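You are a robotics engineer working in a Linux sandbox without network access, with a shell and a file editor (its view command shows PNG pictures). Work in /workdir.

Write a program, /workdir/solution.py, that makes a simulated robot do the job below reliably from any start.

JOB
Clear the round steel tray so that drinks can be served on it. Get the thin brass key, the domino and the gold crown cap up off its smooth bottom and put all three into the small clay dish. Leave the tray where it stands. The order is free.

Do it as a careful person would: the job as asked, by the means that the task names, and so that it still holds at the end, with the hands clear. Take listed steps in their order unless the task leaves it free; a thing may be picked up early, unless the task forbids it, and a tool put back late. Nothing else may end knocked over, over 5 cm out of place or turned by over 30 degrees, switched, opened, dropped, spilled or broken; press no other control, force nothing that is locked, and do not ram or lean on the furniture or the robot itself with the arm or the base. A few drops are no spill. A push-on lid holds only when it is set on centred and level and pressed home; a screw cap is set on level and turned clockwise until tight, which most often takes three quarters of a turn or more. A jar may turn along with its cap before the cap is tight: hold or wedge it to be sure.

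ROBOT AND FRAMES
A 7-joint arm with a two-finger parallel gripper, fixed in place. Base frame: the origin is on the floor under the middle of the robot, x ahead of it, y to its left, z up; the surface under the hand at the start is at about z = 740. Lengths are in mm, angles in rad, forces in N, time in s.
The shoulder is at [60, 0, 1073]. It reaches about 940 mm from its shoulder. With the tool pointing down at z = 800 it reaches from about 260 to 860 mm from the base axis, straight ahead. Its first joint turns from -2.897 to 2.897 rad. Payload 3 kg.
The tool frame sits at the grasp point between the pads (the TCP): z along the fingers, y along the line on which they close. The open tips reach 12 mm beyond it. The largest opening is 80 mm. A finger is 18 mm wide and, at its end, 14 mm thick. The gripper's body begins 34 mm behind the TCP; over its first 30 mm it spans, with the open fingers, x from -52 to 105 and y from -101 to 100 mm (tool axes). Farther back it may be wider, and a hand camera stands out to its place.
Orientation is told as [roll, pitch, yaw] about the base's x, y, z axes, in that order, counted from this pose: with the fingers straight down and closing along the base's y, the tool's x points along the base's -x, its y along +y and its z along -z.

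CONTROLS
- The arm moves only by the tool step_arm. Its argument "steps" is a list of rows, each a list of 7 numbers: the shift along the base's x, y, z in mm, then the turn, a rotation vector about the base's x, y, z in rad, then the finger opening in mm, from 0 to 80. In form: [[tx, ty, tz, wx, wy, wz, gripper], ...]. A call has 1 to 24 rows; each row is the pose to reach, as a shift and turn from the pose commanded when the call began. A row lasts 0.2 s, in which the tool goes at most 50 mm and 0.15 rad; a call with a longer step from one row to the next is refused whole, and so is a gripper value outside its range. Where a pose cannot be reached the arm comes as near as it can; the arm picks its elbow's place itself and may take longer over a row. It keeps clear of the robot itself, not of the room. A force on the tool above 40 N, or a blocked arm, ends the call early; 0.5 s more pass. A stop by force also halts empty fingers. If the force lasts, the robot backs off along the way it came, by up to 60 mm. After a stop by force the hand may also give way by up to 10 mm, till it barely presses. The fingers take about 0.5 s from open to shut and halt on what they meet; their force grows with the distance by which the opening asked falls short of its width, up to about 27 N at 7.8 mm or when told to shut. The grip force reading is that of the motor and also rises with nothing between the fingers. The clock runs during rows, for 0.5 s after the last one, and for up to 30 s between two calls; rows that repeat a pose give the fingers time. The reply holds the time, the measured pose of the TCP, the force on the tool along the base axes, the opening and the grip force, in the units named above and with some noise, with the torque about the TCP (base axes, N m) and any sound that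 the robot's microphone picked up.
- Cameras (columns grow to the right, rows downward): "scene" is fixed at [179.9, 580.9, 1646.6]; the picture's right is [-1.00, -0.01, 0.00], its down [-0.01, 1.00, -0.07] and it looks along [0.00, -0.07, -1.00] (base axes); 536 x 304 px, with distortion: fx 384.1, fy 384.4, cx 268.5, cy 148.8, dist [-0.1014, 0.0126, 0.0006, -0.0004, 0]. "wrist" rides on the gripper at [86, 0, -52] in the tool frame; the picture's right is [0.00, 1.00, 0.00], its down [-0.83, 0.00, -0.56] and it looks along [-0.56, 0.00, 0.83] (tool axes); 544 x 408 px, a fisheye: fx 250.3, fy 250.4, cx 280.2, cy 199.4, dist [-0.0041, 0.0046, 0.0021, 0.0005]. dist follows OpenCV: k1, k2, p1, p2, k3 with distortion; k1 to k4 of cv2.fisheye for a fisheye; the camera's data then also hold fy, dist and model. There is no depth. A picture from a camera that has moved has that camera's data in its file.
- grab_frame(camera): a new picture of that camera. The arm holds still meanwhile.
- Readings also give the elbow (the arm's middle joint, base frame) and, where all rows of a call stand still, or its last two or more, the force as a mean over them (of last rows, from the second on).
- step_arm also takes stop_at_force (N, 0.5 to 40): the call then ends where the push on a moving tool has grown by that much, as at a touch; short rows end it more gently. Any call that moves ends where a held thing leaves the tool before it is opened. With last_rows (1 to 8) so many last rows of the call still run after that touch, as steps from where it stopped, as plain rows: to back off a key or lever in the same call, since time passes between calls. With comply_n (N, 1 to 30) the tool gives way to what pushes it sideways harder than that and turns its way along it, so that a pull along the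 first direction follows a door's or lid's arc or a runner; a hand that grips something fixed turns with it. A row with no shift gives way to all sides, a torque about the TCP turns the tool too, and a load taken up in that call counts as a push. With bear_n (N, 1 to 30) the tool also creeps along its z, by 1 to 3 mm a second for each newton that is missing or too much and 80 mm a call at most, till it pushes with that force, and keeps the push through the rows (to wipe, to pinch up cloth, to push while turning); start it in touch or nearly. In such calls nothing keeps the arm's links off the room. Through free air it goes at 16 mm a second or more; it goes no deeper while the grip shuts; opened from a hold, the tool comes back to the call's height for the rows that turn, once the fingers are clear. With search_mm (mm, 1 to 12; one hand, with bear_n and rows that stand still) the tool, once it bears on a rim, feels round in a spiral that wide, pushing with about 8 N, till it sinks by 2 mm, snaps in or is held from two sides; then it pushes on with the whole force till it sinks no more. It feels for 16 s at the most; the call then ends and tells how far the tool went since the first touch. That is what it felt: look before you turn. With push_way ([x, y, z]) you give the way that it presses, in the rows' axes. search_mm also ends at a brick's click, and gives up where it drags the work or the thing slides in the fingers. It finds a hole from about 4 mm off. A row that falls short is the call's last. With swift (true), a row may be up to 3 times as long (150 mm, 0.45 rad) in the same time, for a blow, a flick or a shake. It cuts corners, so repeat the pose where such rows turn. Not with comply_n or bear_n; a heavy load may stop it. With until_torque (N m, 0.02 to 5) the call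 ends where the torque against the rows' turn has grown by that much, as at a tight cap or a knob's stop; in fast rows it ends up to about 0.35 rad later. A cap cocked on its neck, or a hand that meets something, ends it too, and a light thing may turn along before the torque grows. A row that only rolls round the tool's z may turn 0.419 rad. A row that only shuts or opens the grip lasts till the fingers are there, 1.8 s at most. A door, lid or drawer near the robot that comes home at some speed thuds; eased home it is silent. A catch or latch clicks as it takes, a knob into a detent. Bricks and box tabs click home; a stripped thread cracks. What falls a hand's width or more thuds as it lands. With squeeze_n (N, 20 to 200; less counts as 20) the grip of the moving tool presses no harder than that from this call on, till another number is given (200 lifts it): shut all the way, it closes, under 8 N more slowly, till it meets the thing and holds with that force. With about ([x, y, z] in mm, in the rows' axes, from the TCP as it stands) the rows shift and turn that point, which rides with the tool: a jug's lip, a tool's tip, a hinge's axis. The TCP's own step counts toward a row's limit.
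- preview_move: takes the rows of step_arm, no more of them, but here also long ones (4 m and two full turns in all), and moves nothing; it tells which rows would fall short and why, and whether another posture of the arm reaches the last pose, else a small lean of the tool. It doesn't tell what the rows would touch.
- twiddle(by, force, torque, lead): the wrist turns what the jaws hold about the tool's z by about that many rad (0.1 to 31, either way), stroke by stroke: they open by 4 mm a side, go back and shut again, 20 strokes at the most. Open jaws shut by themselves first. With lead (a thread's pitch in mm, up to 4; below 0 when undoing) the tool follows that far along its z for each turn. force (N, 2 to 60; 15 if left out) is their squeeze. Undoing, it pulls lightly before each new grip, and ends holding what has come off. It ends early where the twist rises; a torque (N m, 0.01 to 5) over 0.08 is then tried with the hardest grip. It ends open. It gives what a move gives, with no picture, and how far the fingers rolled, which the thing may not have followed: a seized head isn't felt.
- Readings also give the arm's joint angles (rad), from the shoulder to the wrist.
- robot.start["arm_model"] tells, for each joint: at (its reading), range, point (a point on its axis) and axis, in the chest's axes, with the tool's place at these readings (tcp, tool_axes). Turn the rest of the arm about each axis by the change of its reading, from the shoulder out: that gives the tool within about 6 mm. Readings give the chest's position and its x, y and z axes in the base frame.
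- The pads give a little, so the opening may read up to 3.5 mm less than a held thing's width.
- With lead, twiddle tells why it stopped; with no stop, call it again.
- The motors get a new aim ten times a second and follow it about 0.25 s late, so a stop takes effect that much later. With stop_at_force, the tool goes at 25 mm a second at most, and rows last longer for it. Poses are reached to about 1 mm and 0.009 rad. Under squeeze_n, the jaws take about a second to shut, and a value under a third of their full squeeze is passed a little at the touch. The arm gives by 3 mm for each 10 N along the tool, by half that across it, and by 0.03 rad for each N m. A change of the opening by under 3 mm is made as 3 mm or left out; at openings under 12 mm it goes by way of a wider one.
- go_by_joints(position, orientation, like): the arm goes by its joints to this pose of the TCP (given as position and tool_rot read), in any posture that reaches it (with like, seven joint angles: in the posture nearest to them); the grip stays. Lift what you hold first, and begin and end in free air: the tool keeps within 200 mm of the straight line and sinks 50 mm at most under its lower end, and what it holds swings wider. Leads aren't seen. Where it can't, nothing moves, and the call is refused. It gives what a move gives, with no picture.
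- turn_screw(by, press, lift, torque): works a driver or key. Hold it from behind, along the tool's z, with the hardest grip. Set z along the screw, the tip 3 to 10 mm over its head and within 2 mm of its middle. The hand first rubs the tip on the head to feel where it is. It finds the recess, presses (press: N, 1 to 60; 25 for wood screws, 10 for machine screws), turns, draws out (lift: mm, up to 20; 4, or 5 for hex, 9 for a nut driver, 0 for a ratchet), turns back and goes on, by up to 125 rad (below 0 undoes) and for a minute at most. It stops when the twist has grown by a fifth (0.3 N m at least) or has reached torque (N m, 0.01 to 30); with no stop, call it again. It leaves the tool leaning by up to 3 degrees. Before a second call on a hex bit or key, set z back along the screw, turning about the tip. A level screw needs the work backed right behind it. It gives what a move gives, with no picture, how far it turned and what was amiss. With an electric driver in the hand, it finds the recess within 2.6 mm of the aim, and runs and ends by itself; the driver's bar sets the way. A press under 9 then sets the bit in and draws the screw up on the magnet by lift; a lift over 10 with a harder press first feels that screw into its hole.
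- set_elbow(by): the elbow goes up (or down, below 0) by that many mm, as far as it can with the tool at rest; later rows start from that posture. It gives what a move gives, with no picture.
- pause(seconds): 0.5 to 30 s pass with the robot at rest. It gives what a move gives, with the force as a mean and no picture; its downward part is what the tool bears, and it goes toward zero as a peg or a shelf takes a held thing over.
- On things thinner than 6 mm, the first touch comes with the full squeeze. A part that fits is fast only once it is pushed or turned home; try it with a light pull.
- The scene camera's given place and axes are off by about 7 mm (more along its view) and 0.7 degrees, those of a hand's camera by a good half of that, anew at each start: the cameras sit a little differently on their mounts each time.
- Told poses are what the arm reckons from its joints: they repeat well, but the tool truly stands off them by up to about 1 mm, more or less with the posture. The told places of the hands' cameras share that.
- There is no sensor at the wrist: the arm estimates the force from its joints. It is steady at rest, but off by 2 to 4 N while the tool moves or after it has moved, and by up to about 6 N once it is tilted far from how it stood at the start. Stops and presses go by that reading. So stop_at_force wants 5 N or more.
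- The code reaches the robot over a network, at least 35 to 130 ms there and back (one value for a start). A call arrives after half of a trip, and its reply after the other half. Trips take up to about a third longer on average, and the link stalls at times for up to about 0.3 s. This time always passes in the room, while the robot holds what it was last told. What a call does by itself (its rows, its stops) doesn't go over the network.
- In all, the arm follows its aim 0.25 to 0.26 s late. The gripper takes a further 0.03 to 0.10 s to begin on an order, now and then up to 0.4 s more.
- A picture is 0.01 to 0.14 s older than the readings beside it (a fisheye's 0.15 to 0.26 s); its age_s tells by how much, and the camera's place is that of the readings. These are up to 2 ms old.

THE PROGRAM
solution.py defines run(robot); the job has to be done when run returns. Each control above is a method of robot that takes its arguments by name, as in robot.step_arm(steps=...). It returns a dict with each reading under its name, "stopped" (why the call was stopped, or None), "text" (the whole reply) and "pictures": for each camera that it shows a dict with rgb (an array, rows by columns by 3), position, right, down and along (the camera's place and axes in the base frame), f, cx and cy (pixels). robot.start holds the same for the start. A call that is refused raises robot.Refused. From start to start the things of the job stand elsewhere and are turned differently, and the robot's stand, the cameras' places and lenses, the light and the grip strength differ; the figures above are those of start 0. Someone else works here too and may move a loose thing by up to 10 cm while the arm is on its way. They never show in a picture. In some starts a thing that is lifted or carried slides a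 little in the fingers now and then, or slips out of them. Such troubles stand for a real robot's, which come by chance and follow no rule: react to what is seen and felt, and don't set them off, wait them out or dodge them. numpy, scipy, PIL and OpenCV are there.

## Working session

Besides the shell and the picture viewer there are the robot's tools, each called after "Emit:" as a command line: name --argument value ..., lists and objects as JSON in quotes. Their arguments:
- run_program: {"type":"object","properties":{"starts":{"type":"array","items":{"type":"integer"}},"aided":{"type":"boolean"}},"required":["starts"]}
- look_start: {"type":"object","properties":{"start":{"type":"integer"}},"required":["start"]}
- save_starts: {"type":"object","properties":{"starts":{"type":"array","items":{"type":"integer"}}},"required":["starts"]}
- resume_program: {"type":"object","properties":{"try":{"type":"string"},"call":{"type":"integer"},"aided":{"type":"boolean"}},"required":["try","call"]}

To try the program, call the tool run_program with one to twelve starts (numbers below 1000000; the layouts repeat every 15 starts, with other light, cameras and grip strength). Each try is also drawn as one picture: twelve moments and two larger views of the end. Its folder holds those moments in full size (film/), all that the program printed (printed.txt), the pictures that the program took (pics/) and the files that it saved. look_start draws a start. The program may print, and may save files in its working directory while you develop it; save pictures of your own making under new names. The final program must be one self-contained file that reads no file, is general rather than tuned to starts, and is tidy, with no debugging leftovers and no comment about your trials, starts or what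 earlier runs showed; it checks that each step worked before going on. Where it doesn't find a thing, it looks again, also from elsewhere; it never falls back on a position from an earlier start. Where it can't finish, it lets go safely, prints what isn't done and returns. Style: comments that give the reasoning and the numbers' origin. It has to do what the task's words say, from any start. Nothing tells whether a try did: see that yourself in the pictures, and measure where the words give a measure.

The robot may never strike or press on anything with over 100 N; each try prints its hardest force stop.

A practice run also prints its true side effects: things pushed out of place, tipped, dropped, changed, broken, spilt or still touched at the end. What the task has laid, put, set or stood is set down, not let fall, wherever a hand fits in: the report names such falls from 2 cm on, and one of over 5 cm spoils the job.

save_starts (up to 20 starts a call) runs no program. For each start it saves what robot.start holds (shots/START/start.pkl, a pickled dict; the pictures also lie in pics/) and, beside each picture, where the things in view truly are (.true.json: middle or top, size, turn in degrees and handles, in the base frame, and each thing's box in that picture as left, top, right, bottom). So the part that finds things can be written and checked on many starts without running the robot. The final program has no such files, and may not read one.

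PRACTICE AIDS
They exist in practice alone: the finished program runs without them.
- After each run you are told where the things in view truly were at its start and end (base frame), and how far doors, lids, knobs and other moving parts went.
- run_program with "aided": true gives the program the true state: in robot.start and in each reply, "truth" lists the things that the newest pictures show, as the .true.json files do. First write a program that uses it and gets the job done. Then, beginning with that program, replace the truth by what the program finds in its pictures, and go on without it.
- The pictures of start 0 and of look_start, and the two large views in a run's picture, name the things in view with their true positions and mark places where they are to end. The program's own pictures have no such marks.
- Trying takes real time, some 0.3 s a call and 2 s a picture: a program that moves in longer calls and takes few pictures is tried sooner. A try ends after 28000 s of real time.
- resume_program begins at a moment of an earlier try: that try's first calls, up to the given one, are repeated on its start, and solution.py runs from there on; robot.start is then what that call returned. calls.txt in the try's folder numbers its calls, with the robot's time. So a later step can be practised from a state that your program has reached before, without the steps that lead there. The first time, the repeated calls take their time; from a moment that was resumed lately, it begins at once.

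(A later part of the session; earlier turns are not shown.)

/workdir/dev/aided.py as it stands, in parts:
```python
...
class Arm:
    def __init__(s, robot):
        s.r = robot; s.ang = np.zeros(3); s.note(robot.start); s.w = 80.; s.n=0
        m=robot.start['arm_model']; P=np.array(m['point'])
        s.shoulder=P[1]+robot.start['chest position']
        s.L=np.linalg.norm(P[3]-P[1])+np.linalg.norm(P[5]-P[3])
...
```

View /workdir/m.png

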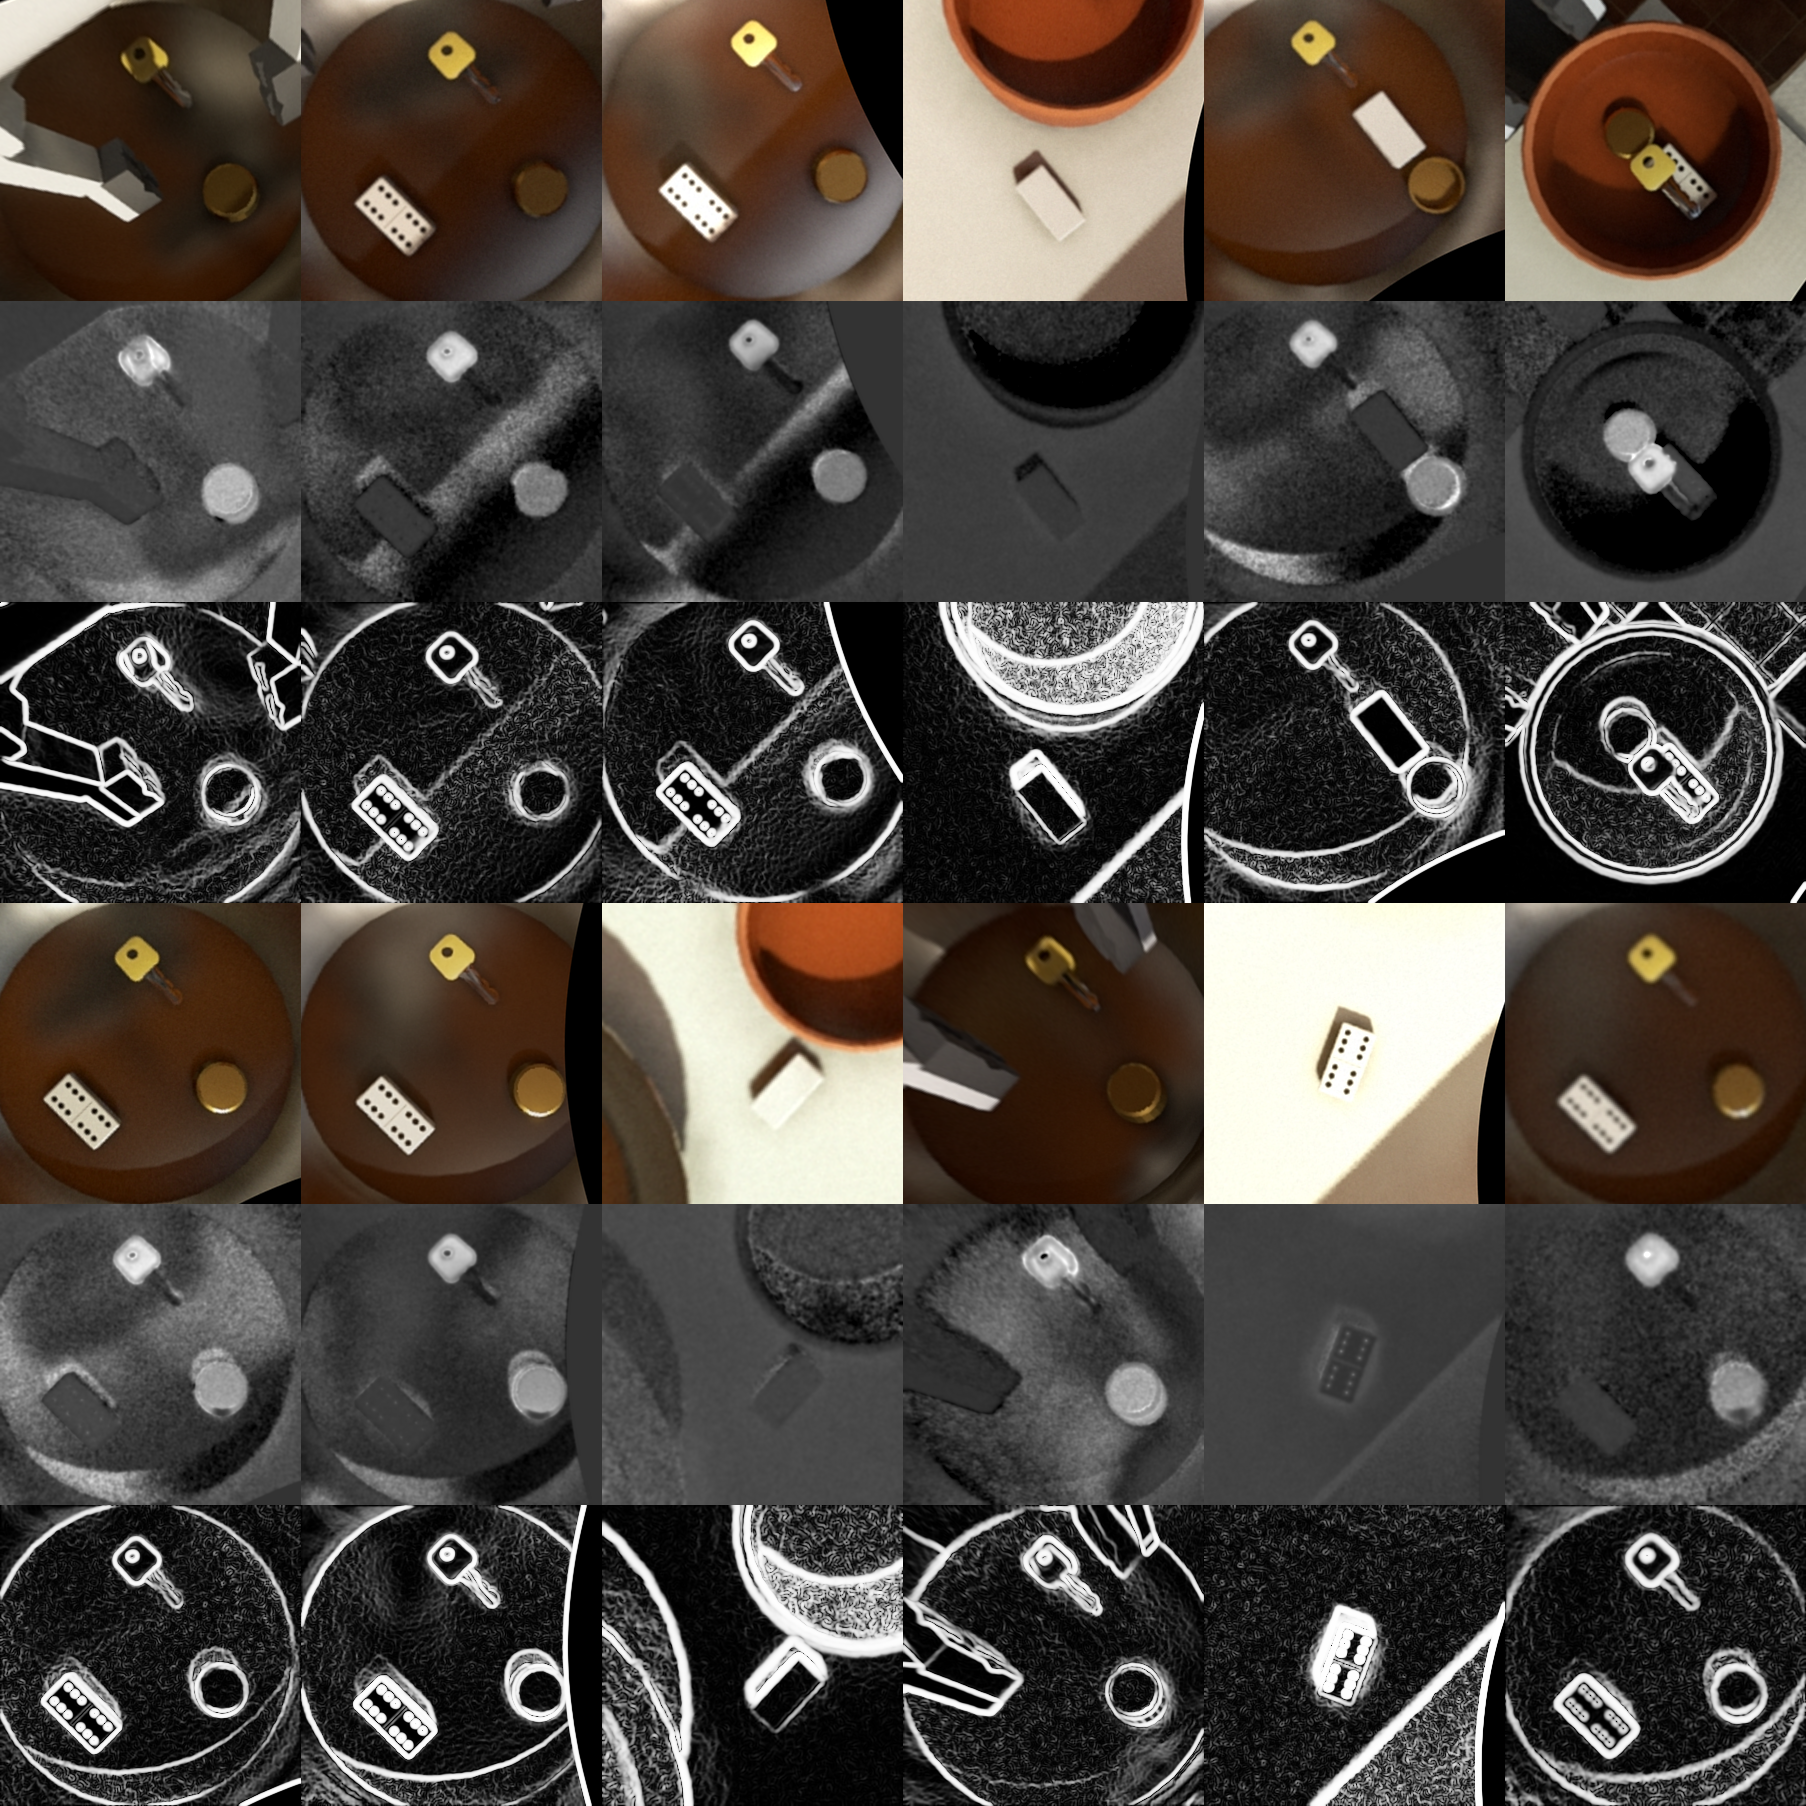

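```bash
cd /workdir; cat > dev/vis.py <<'E'
from dataclasses import dataclass, replace
import cv2
import numpy as np
from scipy.optimize import least_squares
from scipy.spatial.transform import Rotation

def unit(angle):
    return np.stack([np.cos(angle), np.sin(angle)], axis=-1)

def turned(points, angle):
    c, s = np.cos(angle), np.sin(angle)
    x, y = points[..., 0], points[..., 1]
    return np.stack([c * x - s * y, s * x + c * y], axis=-1)

def grid(xs, ys, zs):
    return np.array(np.meshgrid(xs, ys, zs), float).reshape(3, -1).T

def ramp(value, low, high):
    return np.clip((value - low) / (high - low), 0, 1)

def ellipse(a, b, count, x=0.0):
    t = np.arange(count) * 2 * np.pi / count
    return np.c_[x + a * np.cos(t), b * np.sin(t), np.arctan2(a * np.sin(t), b * np.cos(t))]

def rounded_box(a, b, corner):
    rows = [(x, b, np.pi / 2) for x in np.linspace(corner - a, a - corner, int(a - corner))]
    rows += [(a, y, 0) for y in np.linspace(corner - b, b - corner, int(b - corner))]
    inset = corner * (1 - np.sqrt(0.5))
    rows += [(a - inset, side * (b - inset), side * np.pi / 4) for side in (-1, 1)]
    return np.vstack([rows, np.array(rows) * [-1, -1, 1]])

def goldness(rgb):
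    log = np.log(rgb + 10)
    return ramp(2 * log[..., 1] - log[..., 0] - log[..., 2], 0.08, 0.28)

def whiteness(rgb):
    return ramp(rgb[..., 2] / (rgb[..., 0] + 10), 0.35, 0.55) * ramp(rgb[..., 2], 35, 70)

def redness(rgb):
    return ramp(np.log((rgb[..., 0] + 10) / (rgb[..., 1] + 10)), 0.35, 0.6)

@dataclass(frozen=True, eq=False)
class Shape:
    name: str
    outlines: tuple
    period: float
    colour: object = None
    spot: float = 0

KEY = Shape('key', ((2.4, np.vstack([rounded_box(11.2, 11.3, 5), ellipse(2.9, 2.9, 14, -4.1),
      [(x, y, np.pi / 2) for x in (15, 20, 25, 30) for y in (-4, 4)]])),), 360, goldness, 10)
DOMINO = Shape('domino', ((10, rounded_box(22, 11, 1.5)),), 180, whiteness, 10)
CAP = Shape('cap', ((6, ellipse(15, 15, 48)),), 0, goldness, 13)
CUP = Shape('cap', ((8, ellipse(16.3, 16.3, 48)),), 0, goldness, 13)
TRAY = Shape('tray', ((4, ellipse(94, 90, 120)), (44, ellipse(149, 142, 120))), 180)
DISH = Shape('dish', ((34, np.vstack([ellipse(68, 68, 90)])),), 0, redness, 55)

class Picture:
    def __init__(self, data, hand=None):
        self.data = data
        self.rgb = np.asarray(data['rgb'], np.float32)
        self.correct(np.zeros(6))
        self.hand = hand

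    def correct(self, error):
        told = np.array([self.data[axis] for axis in ('right', 'down', 'along')], float)
        self.position = self.data['position'] + error[:3] @ told
        self.axes = Rotation.from_rotvec(error[3:]).as_matrix() @ told

    def project(self, points):
        x, y, z = np.moveaxis((points - self.position) @ self.axes.T, -1, 0)
        d, k = self.data, self.data['dist']
        if d['model'] == 'fisheye':
            off_axis = np.hypot(x, y) + 1e-9
            t = np.arctan2(off_axis, z)
            scale = t * np.polyval([*k[::-1], 1], t * t) / off_axis
            u, v = x * scale, y * scale
        else:
            x, y = x / np.maximum(z, 1), y / np.maximum(z, 1)
            r2 = np.minimum(x * x + y * y, 2)
            scale = np.polyval([k[4], k[1], k[0], 1], r2)
            u = x * scale + 2 * k[2] * x * y + k[3] * (r2 + 2 * x * x)
            v = y * scale + k[2] * (r2 + 2 * y * y) + 2 * k[3] * x * y
        return np.stack([d['cx'] + d['f'] * u, d['cy'] + d['fy'] * v], axis=-1)

    def clear(self):
        mask = np.ones(self.rgb.shape[:2], np.uint8)
        if self.data['model'] == 'fisheye':
            v, u = np.indices(mask.shape)
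            mask[np.hypot(u - self.data['cx'], v - self.data['cy']) > 272] = 0
        for part in self.hand or ():
            cv2.fillPoly(mask, [self.project(part).round().astype(np.int32)], 0)
        return cv2.erode(mask, np.ones((7, 7), np.uint8), borderValue=0)

    def top_view(self, xy, z):
        pixels = self.project(np.dstack([xy, np.broadcast_to(z, xy.shape[:2])])).astype(np.float32)
        return (cv2.remap(self.rgb, pixels, None, cv2.INTER_LINEAR, borderMode=cv2.BORDER_REPLICATE),
                cv2.remap(self.clear(), pixels, None, cv2.INTER_NEAREST) > 0)

def edge_field(rgb, seen):
    log = np.log(cv2.GaussianBlur(rgb, (0, 0), 1.0) + 25)
    slope = cv2.Sobel(log, cv2.CV_32F, 1, 0) + 1j * cv2.Sobel(log, cv2.CV_32F, 0, 1)
    field = (slope * slope).sum(axis=2) * seen
    strength = np.abs(field)
    grain = 4 * np.median(strength[seen]) + 1e-3
    field /= cv2.dilate(strength, np.ones((5, 5), np.uint8)) + grain
    return cv2.GaussianBlur(np.dstack([field.real, field.imag]).astype(np.float32), (0, 0), 0.8)

def fit_at(fields, shape, pixel, poses):
    total = 0
    for field, (_, outline) in zip(fields, shape.outlines):
        yaw = poses[:, 2:]
        where = poses[:, None, :2] + turned(outline, yaw) / pixel
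        edge = cv2.remap(field, where.astype(np.float32), None, cv2.INTER_LINEAR)
        total += (edge * unit(2 * (outline[:, 2] + yaw))).sum(axis=2).mean(axis=1)
    return total / len(fields)

def match(picture, shape, middle, radius, floor):
    size = max(np.hypot(*outline[:, :2].T).max() for _, outline in shape.outlines)
    away = np.linalg.norm(picture.position - [*middle, 745])
    pixel = max(0.9 * away / picture.data['f'], 0.5, size / 90)
    half = int((radius + size) / pixel) + 4
    xy = middle + (np.dstack(np.indices((2 * half + 1,) * 2)[::-1]) - half) * pixel
    ground = floor(xy)
    fields = []
    for height, _ in shape.outlines:
        rgb, seen = picture.top_view(xy, ground + height)
        if not seen.any():
            return 0, middle, 0
        fields.append(edge_field(rgb, seen))
    weight = (np.linalg.norm(xy - middle, axis=2) <= radius) * 1.0
    if shape.colour:
        disc = cv2.getStructuringElement(cv2.MORPH_ELLIPSE, (2 * int(shape.spot / pixel) + 1,) * 2).astype(np.float32)
        weight *= shape.colour(cv2.filter2D(rgb, -1, disc / disc.sum()))
    reach = int(size / pixel) + 2
    step = 15 if size > 100 else 6
    best = (0, half, half, 0)
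    for yaw in np.radians(np.arange(0, shape.period or 1, step)):
        score = 0
        for field, (_, outline) in zip(fields, shape.outlines):
            kernel = np.zeros((2 * reach + 1, 2 * reach + 1, 2), np.float32)
            u, v = (turned(outline, yaw) / pixel + reach).round().astype(int).T
            np.add.at(kernel, (v, u), unit(2 * (outline[:, 2] + yaw)) / len(outline))
            score += sum(cv2.filter2D(field[..., i], -1, kernel[..., i], borderType=cv2.BORDER_CONSTANT) for i in (0, 1))
        score *= weight
        v, u = np.unravel_index(score.argmax(), score.shape)
        best = max(best, (score[v, u], u, v, yaw))
    _, u, v, yaw = best
    near = np.linspace(-1.5, 1.5, 13)
    poses = grid(u + near, v + near, yaw + np.radians(np.linspace(-step, step, 13) if shape.period else 0))
    scores = fit_at(fields, shape, pixel, poses)
    pose = poses[scores.argmax()]
    return scores.max() * weight[v, u], middle + (pose[:2] - half) * pixel, pose[2]

def hand_parts(p, R, width):
    y = np.linspace(-110, 110, 23)
    body = np.vstack([np.c_[np.full(23, 19), y, np.full(23, -34)], np.c_[np.full(23, 45), y[::-1], np.full(23, -80)]])
    parts = [body]
    for side in (-1, 1):
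        a = width / 2
        parts.append(np.array([(9, a + 14, 13), (9, a - 1, 13), (-9, a - 1, 13), (-10, a - 1, -8), (-11, a + 4, -34), (11, a + 28, -34), (10, a + 26, -16)]) * [1, side, 1])
    return [p + part @ R.T for part in parts]
E
cat > dev/ev.py <<'E'
import sys, glob, pickle, time; sys.path.insert(0,'/workdir/dev')
from vis import *
np.set_printoptions(suppress=True, precision=1, linewidth=170)
NM={'key':'door key','domino':'domino','cap':'crown cap','tray':'round tray','dish':'small clay dish'}
def load(f):
    d=pickle.load(open(f,'rb')); cam,p=list(d['pictures'].items())[0]
    return d,Picture(p,hand_parts(d['p'],d['R'],d['width']) if cam=='wrist' else None)
def true(d,sh):
    for x in d['truth']:
        if x['name']==NM[sh.name]:
            yaw=np.radians(x['yaw']); return np.array(x['centre'][:2])-(13.7*unit(yaw) if sh.name=='key' else 0),yaw,x['foot_top_z'][0]
E
python3 - <<'E'
import sys; sys.path.insert(0,'/workdir/dev')
from ev import *
for run in sorted(glob.glob('runs/00[56]_*')+glob.glob('runs/010_*')):
    for f in sorted(glob.glob(run+'/v0[1-4]*.pkl')):
        d,P=load(f); tr=true(d,TRAY); out=f[5:-4][:22].ljust(22); t0=time.time()
        for sh in (KEY,DOMINO,CAP,TRAY):
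            t=true(d,sh)
            if t is None: continue
            s,xy,yaw=match(P,sh,tr[0],95 if sh is not TRAY else 40,lambda xy:744 if sh is not TRAY else 740)
            per=sh.period or 1e-9
            out+=' |%s %.2f %5.1f %5.1f %4.0f'%(sh.name[0],s,*(xy-t[0]),(np.degrees(yaw-t[1])+per/2)%per-per/2)
        print(out,'%.1fs'%(time.time()-t0))
d,P=load('runs/005_start10/v09_pre.pkl'); a=(P.rgb*(0.4+0.6*P.clear()[...,None]))[:,:,::-1]
d,P=load('runs/010_start31/v06_close.pkl'); b=(P.rgb*(0.4+0.6*P.clear()[...,None]))[:,:,::-1]
d,P=load('runs/010_start35/v02_side.pkl'); c=(P.rgb*(0.4+0.6*P.clear()[...,None]))[:,:,::-1]
cv2.imwrite('m.png',np.hstack([a,b,c]))
E
```

```text
005_start10/v01_high   |k 0.53   3.0   0.4    2 |d 0.53   3.9   2.6   -1 |c 0.54   4.1   1.6    0 |t 0.41   2.9   8.7  -42 0.9s
005_start10/v02_side   |k 0.57   4.0  -0.8    1 |d 0.65   4.1   2.0    0 |c 0.59   5.0   1.9    0 |t 0.30  -2.9  -6.6   88 1.7s
005_start10/v03_mid    |k 0.53  -0.8   0.8    0 |d 0.54  -1.1   5.0    0 |c 0.51  -0.3   3.9    0 |t 0.24 -11.6   0.8   60 1.9s
005_start10/v04_pre    |k 0.44   0.4  -0.6    5 |d 0.43   2.1   4.9   -1 |c 0.45   1.6  -1.0    0 |t 0.18   3.3  12.0  -58 1.8s
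005_start13/v01_high   |k 0.53   3.0  -2.8    2 |d 0.49   3.4  -1.0    0 |c 0.40   3.2  -2.5    0 |t 0.39   3.3   6.2  -55 0.9s
005_start13/v02_side   |k 0.58   3.5  -5.3    1 |d 0.61   3.8  -3.8    0 |c 0.49   3.1  -5.7    0 |t 0.26  -5.4  -5.8   50 1.8s
005_start13/v03_mid    |k 0.54   3.0   1.1   -2 |d 0.55   2.7   4.6    0 |c 0.44   4.3   4.1    0 |t 0.22  -7.4  -0.4   68 1.9s
005_start13/v04_pre    |k 0.42   5.2  -3.2    1 |d 0.48   4.7  -0.3   -1 |c 0.47   6.6  -3.5    0 |t 0.17   9.1   9.5  -68 1.8s
006_start10/v01_high   |k 0.53   3.0   0.4    2 |d 0.53   3.9   2.6   -1 |c 0.54   4.1   1.6    0 |t 0.41   2.9   8.7  -42 0.9s
006_start10/v02_side   |k 0.57   4.0  -0.8    1 |d 0.65   4.1   2.0    0 |c 0.59   5.0   1.9    0 |t 0.30  -2.9  -6.6   88 1.7s
006_start10/v03_mid    |k 0.53  -0.8   0.8    0 |d 0.54  -1.1   5.0    0 |c 0.51  -0.3   3.9    0 |t 0.24 -11.6   0.8   60 1.8s
006_start10/v04_pre    |k 0.47   0.3  -0.6    5 |d 0.44  -0.7   2.3    0 |c 0.47   2.4  -1.2    0 |t 0.17  -7.0   9.5    0 1.8s
006_start16/v01_high   |k 0.55   0.2   0.9    2 |d 0.54   1.2   0.9    0 |c 0.60   0.1   1.3    0 |t 0.40  -4.1   0.8   30 0.8s
006_start16/v02_side   |k 0.60  -0.8   0.2    0 |d 0.69  -0.0   0.1    0 |c 0.69  -1.6   0.2    0 |t 0.32  -5.4   0.0   40 1.8s
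006_start16/v03_mid    |k 0.62  -1.6   0.8   -1 |d 0.71  -0.8   0.1    0 |c 0.71  -3.1   0.4    0 |t 0.28  -5.4   1.2   28 1.8s
006_start16/v04_pre    |k 0.47  -0.6   3.5    0 |d 0.62   0.2   1.7    0 |c 0.53  -1.8   0.2    0 |t 0.24  -0.8   4.6  -25 2.0s
006_start17/v01_high   |k 0.48   6.3  -1.9    3 |d 0.40   3.2   2.6    0 |c 0.44   8.4   1.6    0 |t 0.38  -2.9 -10.8  -80 0.9s
006_start17/v02_side   |k 0.45   7.9  -4.8    6 |d 0.39   3.4   1.1    0 |c 0.39   9.4  -0.2    0 |t 0.19  -7.9 -12.8   80 1.8s
006_start17/v03_mid    |k 0.38  -0.4  -0.9    4 |d 0.38  -6.3   7.1    0 |c 0.50   4.7   5.9    0 |t 0.18  23.6  14.1   72 1.8s
006_start17/v04_pre    |k 0.31   6.7  -6.3   -3 |d 0.37   0.5  -0.1    0 |c 0.41  10.3  -1.2    0 |t 0.13 -12.8  16.1   15 1.8s
006_start19/v01_high   |k 0.54  -1.3   2.6    1 |d 0.58   0.8   1.4    0 |c 0.61  -2.0   1.5    0 |t 0.40  -1.2   0.8   25 0.8s
006_start19/v02_side   |k 0.55  -3.7   3.1    3 |d 0.61  -0.8  -0.1    0 |c 0.65  -5.4  -0.3    0 |t 0.28  -1.7  -0.4  -45 1.7s
006_start19/v03_mid    |k 0.61  -1.6   1.8   -1 |d 0.66   0.9  -1.2    0 |c 0.60  -3.7  -1.4    0 |t 0.31  -2.1  -0.8   68 1.7s
006_start19/v04_pre    |k 0.53  -2.2   5.6   -1 |d 0.60   1.3   2.2   -1 |c 0.60  -4.5  -0.3    0 |t 0.19  -3.3  14.9  -88 1.9s
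006_start21/v01_high   |k 0.53   0.6   2.0    2 |d 0.51   0.8   3.6    0 |c 0.52   2.3   4.0    0 |t 0.37   2.9  10.3  -58 0.8s
006_start21/v02_side   |k 0.55  -1.5   0.7    5 |d 0.60  -0.6   2.8    0 |c 0.58   0.7   2.1    0 |t 0.25  -8.7  -0.4   60 1.8s
006_start21/v03_mid    |k 0.56   0.1  -1.7    1 |d 0.61   0.8   1.2    0 |c 0.60   2.3   0.6    0 |t 0.24   0.8   8.3  -40 1.8s
006_start21/v04_pre    |k 0.42  -0.5  -1.7   -1 |d 0.46  -1.5   0.4    0 |c 0.39   1.3  -3.1    0 |t 0.21  -8.3   2.9   30 1.8s
006_start26/v01_high   |k 0.52   0.3  -0.8    2 |d 0.54   0.2   0.9    0 |c 0.52   0.8   1.3    0 |t 0.39  -4.1  -7.5  -82 0.8s
006_start26/v02_side   |k 0.54   1.2  -2.0    0 |d 0.61   1.2   1.0    0 |c 0.48   1.8   0.6    0 |t 0.24  -4.1  -7.9   88 1.7s
006_start26/v03_mid    |k 0.52  -0.1  -2.1    0 |d 0.61   0.0   0.9    0 |c 0.59   0.7   0.5    0 |t 0.22   0.0   8.7  -40 1.7s
006_start26/v04_pre    |k 0.40   1.4  -2.7    0 |d 0.47   0.5  -1.1    0 |c 0.42   2.3  -4.5    0 |t 0.22  -5.8   2.9   28 1.8s
010_start31/v01_high   |k 0.53  -2.0   2.9    2 |d 0.55  -0.6   2.2    0 |c 0.54  -2.7   2.3    0 |t 0.37  -0.4   3.7   88 0.8s
010_start31/v02_side   |k 0.59  -3.6   3.6    0 |d 0.70  -2.1   1.8    0 |c 0.63  -5.8   1.4    0 |t 0.28  -6.2   0.8   75 1.7s
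010_start31/v03_mid    |k 0.62  -1.2  -0.1   -1 |d 0.74   0.3  -2.1    0 |c 0.62  -3.1  -2.1    0 |t 0.34  -2.1  -0.8   18 1.6s
010_start31/v04_pre    |k 0.54  -1.1   3.7    1 |d 0.69   0.9   0.9    0 |c 0.49  -4.1   0.6    0 |t 0.22  -0.8   2.1   20 2.1s
010_start34/v01_high   |k 0.52   0.0   0.7    1 |d 0.55   0.2   1.9    0 |c 0.55   1.2   2.1    0 |t 0.38   2.5   7.5  -62 0.8s
010_start34/v02_side   |k 0.57   1.8  -0.7    0 |d 0.63   2.0   1.5    0 |c 0.57   2.7   1.4    0 |t 0.26  -6.2  -2.1   58 1.6s
010_start34/v03_mid    |k 0.57   0.8   0.3    0 |d 0.68   0.5   2.0    0 |c 0.51   1.2   2.3    0 |t 0.28   1.7  -7.0  -42 1.6s
010_start34/v04_pre    |k 0.53   1.9  -3.1    2 |d 0.69   1.4  -2.0    0 |c 0.49   1.1  -1.4    0 |t 0.21  -3.7  -1.7   50 2.4s
010_start35/v01_high   |k 0.52  -2.5   5.9    2 |d 0.57  -2.7   6.0    0 |c 0.53  -3.0   6.3    0 |t 0.37   1.2   7.5   80 0.9s
010_start35/v02_side   |k 0.55  -2.0   6.1    0 |d 0.70  -2.2   6.3    0 |c 0.62  -2.9   6.3    0 |t 0.30  -7.4   6.2   35 1.8s
010_start35/v03_mid    |k 0.60  -5.7   0.5   -1 |d 0.69  -5.3  -0.7    0 |c 0.60  -7.5  -1.0    0 |t 0.30  -7.4  -1.2   62 1.8s
010_start35/v04_pre    |k 0.51   1.3   5.8    1 |d 0.70   1.6   5.1    0 |c 0.46  -1.1   5.1    0 |t 0.23   0.4   6.2   -8 2.1s
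010_start37/v01_high   |k 0.54  -1.7  -1.3    2 |d 0.57  -2.1  -1.4    1 |c 0.51  -2.1  -0.8    0 |t 0.39   1.7   0.4   78 0.8s
010_start37/v02_side   |k 0.57  -1.7  -0.5    0 |d 0.70  -2.8  -0.8    0 |c 0.60  -3.5  -0.0    0 |t 0.31  -7.0  -1.2   48 1.6s
010_start37/v03_mid    |k 0.59  -0.3  -1.5    0 |d 0.72  -0.9  -2.2    0 |c 0.54  -2.0  -1.9    0 |t 0.30  -2.5  -6.2  -68 1.6s
010_start37/v04_pre    |k 0.55  -1.7   0.4    2 |d 0.73  -2.9   0.6    1 |c 0.47  -2.0   1.1    0 |t 0.23  -6.6   2.9   12 2.0s[ WARN:0@75.397] global loadsave.cpp:1063 imwrite_ Unsupported depth image for selected encoder is fallbacked to CV_8U.
```

View /workdir/m.png

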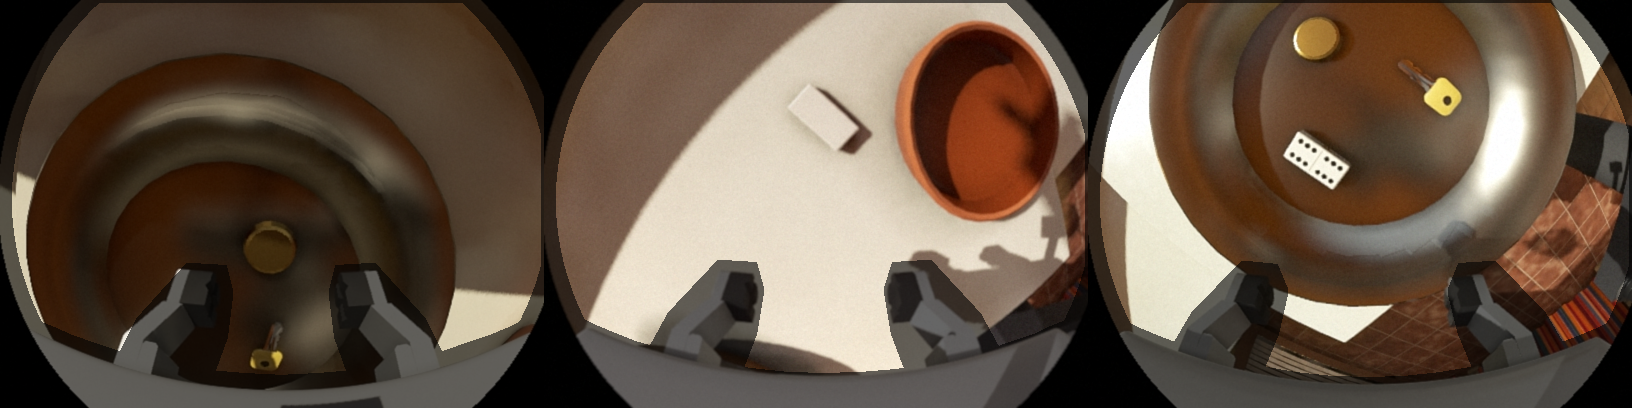

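```bash
cd /workdir; ls; ls dev runs shots; wc -l dev/*.py; cat dev/vis.py
```

```text
dev
m.png
m_scene.png
m_wrist.png
pics
runs
shots
show.py
solution.py
start0
dev:
aided.py
base.py
ev.py
geo.py
mont.py
vis.py

runs:
002_start0
003_start0
004_start0
005_start10
005_start13
006_start10
006_start16
006_start17
006_start19
006_start21
006_start26
007_start0
008_start0
009_start0
010_start31
010_start34
010_start35
010_start37

shots:
0
1
10
11
12
13
14
2
3
4
5
6
7
8
9
  180 dev/aided.py
   45 dev/base.py
   11 dev/ev.py
   23 dev/geo.py
    8 dev/mont.py
  162 dev/vis.py
  429 total
from dataclasses import dataclass, replace
import cv2
import numpy as np
from scipy.optimize import least_squares
from scipy.spatial.transform import Rotation

def unit(angle):
    return np.stack([np.cos(angle), np.sin(angle)], axis=-1)

def turned(points, angle):
    c, s = np.cos(angle), np.sin(angle)
    x, y = points[..., 0], points[..., 1]
    return np.stack([c * x - s * y, s * x + c * y], axis=-1)

def grid(xs, ys, zs):
    return np.array(np.meshgrid(xs, ys, zs), float).reshape(3, -1).T

def ramp(value, low, high):
    return np.clip((value - low) / (high - low), 0, 1)

def ellipse(a, b, count, x=0.0):
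    t = np.arange(count) * 2 * np.pi / count
    return np.c_[x + a * np.cos(t), b * np.sin(t), np.arctan2(a * np.sin(t), b * np.cos(t))]

def rounded_box(a, b, corner):
    rows = [(x, b, np.pi / 2) for x in np.linspace(corner - a, a - corner, int(a - corner))]
    rows += [(a, y, 0) for y in np.linspace(corner - b, b - corner, int(b - corner))]
    inset = corner * (1 - np.sqrt(0.5))
    rows += [(a - inset, side * (b - inset), side * np.pi / 4) for side in (-1, 1)]
    return np.vstack([rows, np.array(rows) * [-1, -1, 1]])

def goldness(rgb):
    log = np.log(rgb + 10)
    return ramp(2 * log[..., 1] - log[..., 0] - log[..., 2], 0.08, 0.28)

def whiteness(rgb):
    return ramp(rgb[..., 2] / (rgb[..., 0] + 10), 0.35, 0.55) * ramp(rgb[..., 2], 35, 70)

def redness(rgb):
    return ramp(np.log((rgb[..., 0] + 10) / (rgb[..., 1] + 10)), 0.35, 0.6)

@dataclass(frozen=True, eq=False)
class Shape:
    name: str
    outlines: tuple
    period: float
    colour: object = None
    spot: float = 0

KEY = Shape('key', ((2.4, np.vstack([rounded_box(11.2, 11.3, 5), ellipse(2.9, 2.9, 14, -4.1),
      [(x, y, np.pi / 2) for x in (15, 20, 25, 30) for y in (-4, 4)]])),), 360, goldness, 10)
DOMINO = Shape('domino', ((10, rounded_box(22, 11, 1.5)),), 180, whiteness, 10)
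CAP = Shape('cap', ((6, ellipse(15, 15, 48)),), 0, goldness, 13)
CUP = Shape('cap', ((8, ellipse(16.3, 16.3, 48)),), 0, goldness, 13)
TRAY = Shape('tray', ((4, ellipse(94, 90, 120)), (44, ellipse(149, 142, 120))), 180)
DISH = Shape('dish', ((34, np.vstack([ellipse(68, 68, 90)])),), 0, redness, 55)

class Picture:
    def __init__(self, data, hand=None):
        self.data = data
        self.rgb = np.asarray(data['rgb'], np.float32)
        self.correct(np.zeros(6))
        self.hand = hand

    def correct(self, error):
        told = np.array([self.data[axis] for axis in ('right', 'down', 'along')], float)
        self.position = self.data['position'] + error[:3] @ told
        self.axes = Rotation.from_rotvec(error[3:]).as_matrix() @ told

    def project(self, points):
        x, y, z = np.moveaxis((points - self.position) @ self.axes.T, -1, 0)
        d, k = self.data, self.data['dist']
        if d['model'] == 'fisheye':
            off_axis = np.hypot(x, y) + 1e-9
            t = np.arctan2(off_axis, z)
            scale = t * np.polyval([*k[::-1], 1], t * t) / off_axis
            u, v = x * scale, y * scale
        else:
            x, y = x / np.maximum(z, 1), y / np.maximum(z, 1)
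            r2 = np.minimum(x * x + y * y, 2)
            scale = np.polyval([k[4], k[1], k[0], 1], r2)
            u = x * scale + 2 * k[2] * x * y + k[3] * (r2 + 2 * x * x)
            v = y * scale + k[2] * (r2 + 2 * y * y) + 2 * k[3] * x * y
        return np.stack([d['cx'] + d['f'] * u, d['cy'] + d['fy'] * v], axis=-1)

    def clear(self):
        mask = np.ones(self.rgb.shape[:2], np.uint8)
        if self.data['model'] == 'fisheye':
            v, u = np.indices(mask.shape)
            mask[np.hypot(u - self.data['cx'], v - self.data['cy']) > 272] = 0
        for part in self.hand or ():
            cv2.fillPoly(mask, [self.project(part).round().astype(np.int32)], 0)
        return cv2.erode(mask, np.ones((7, 7), np.uint8), borderValue=0)

    def top_view(self, xy, z):
        pixels = self.project(np.dstack([xy, np.broadcast_to(z, xy.shape[:2])])).astype(np.float32)
        return (cv2.remap(self.rgb, pixels, None, cv2.INTER_LINEAR, borderMode=cv2.BORDER_REPLICATE),
                cv2.remap(self.clear(), pixels, None, cv2.INTER_NEAREST) > 0)

def edge_field(rgb, seen):
    log = np.log(cv2.GaussianBlur(rgb, (0, 0), 1.0) + 25)
    slope = cv2.Sobel(log, cv2.CV_32F, 1, 0) + 1j * cv2.Sobel(log, cv2.CV_32F, 0, 1)
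    field = (slope * slope).sum(axis=2) * seen
    strength = np.abs(field)
    grain = 4 * np.median(strength[seen]) + 1e-3
    field /= cv2.dilate(strength, np.ones((5, 5), np.uint8)) + grain
    return cv2.GaussianBlur(np.dstack([field.real, field.imag]).astype(np.float32), (0, 0), 0.8)

def fit_at(fields, shape, pixel, poses):
    total = 0
    for field, (_, outline) in zip(fields, shape.outlines):
        yaw = poses[:, 2:]
        where = poses[:, None, :2] + turned(outline, yaw) / pixel
        edge = cv2.remap(field, where.astype(np.float32), None, cv2.INTER_LINEAR)
        total += (edge * unit(2 * (outline[:, 2] + yaw))).sum(axis=2).mean(axis=1)
    return total / len(fields)

def match(picture, shape, middle, radius, floor):
    size = max(np.hypot(*outline[:, :2].T).max() for _, outline in shape.outlines)
    away = np.linalg.norm(picture.position - [*middle, 745])
    pixel = max(0.9 * away / picture.data['f'], 0.5, size / 90)
    half = int((radius + size) / pixel) + 4
    xy = middle + (np.dstack(np.indices((2 * half + 1,) * 2)[::-1]) - half) * pixel
    ground = floor(xy)
    fields = []
    for height, _ in shape.outlines:
        rgb, seen = picture.top_view(xy, ground + height)
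        if not seen.any():
            return 0, middle, 0
        fields.append(edge_field(rgb, seen))
    weight = (np.linalg.norm(xy - middle, axis=2) <= radius) * 1.0
    if shape.colour:
        disc = cv2.getStructuringElement(cv2.MORPH_ELLIPSE, (2 * int(shape.spot / pixel) + 1,) * 2).astype(np.float32)
        weight *= shape.colour(cv2.filter2D(rgb, -1, disc / disc.sum()))
    reach = int(size / pixel) + 2
    step = 15 if size > 100 else 6
    best = (0, half, half, 0)
    for yaw in np.radians(np.arange(0, shape.period or 1, step)):
        score = 0
        for field, (_, outline) in zip(fields, shape.outlines):
            kernel = np.zeros((2 * reach + 1, 2 * reach + 1, 2), np.float32)
            u, v = (turned(outline, yaw) / pixel + reach).round().astype(int).T
            np.add.at(kernel, (v, u), unit(2 * (outline[:, 2] + yaw)) / len(outline))
            score += sum(cv2.filter2D(field[..., i], -1, kernel[..., i], borderType=cv2.BORDER_CONSTANT) for i in (0, 1))
        score *= weight
        v, u = np.unravel_index(score.argmax(), score.shape)
        best = max(best, (score[v, u], u, v, yaw))
    _, u, v, yaw = best
    near = np.linspace(-1.5, 1.5, 13)
    poses = grid(u + near, v + near, yaw + np.radians(np.linspace(-step, step, 13) if shape.period else 0))
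    scores = fit_at(fields, shape, pixel, poses)
    pose = poses[scores.argmax()]
    return scores.max() * weight[v, u], middle + (pose[:2] - half) * pixel, pose[2]

def hand_parts(p, R, width):
    y = np.linspace(-110, 110, 23)
    body = np.vstack([np.c_[np.full(23, 19), y, np.full(23, -34)], np.c_[np.full(23, 45), y[::-1], np.full(23, -80)]])
    parts = [body]
    for side in (-1, 1):
        a = width / 2
        parts.append(np.array([(9, a + 14, 13), (9, a - 1, 13), (-9, a - 1, 13), (-10, a - 1, -8), (-11, a + 4, -34), (11, a + 28, -34), (10, a + 26, -16)]) * [1, side, 1])
    return [p + part @ R.T for part in parts]
```

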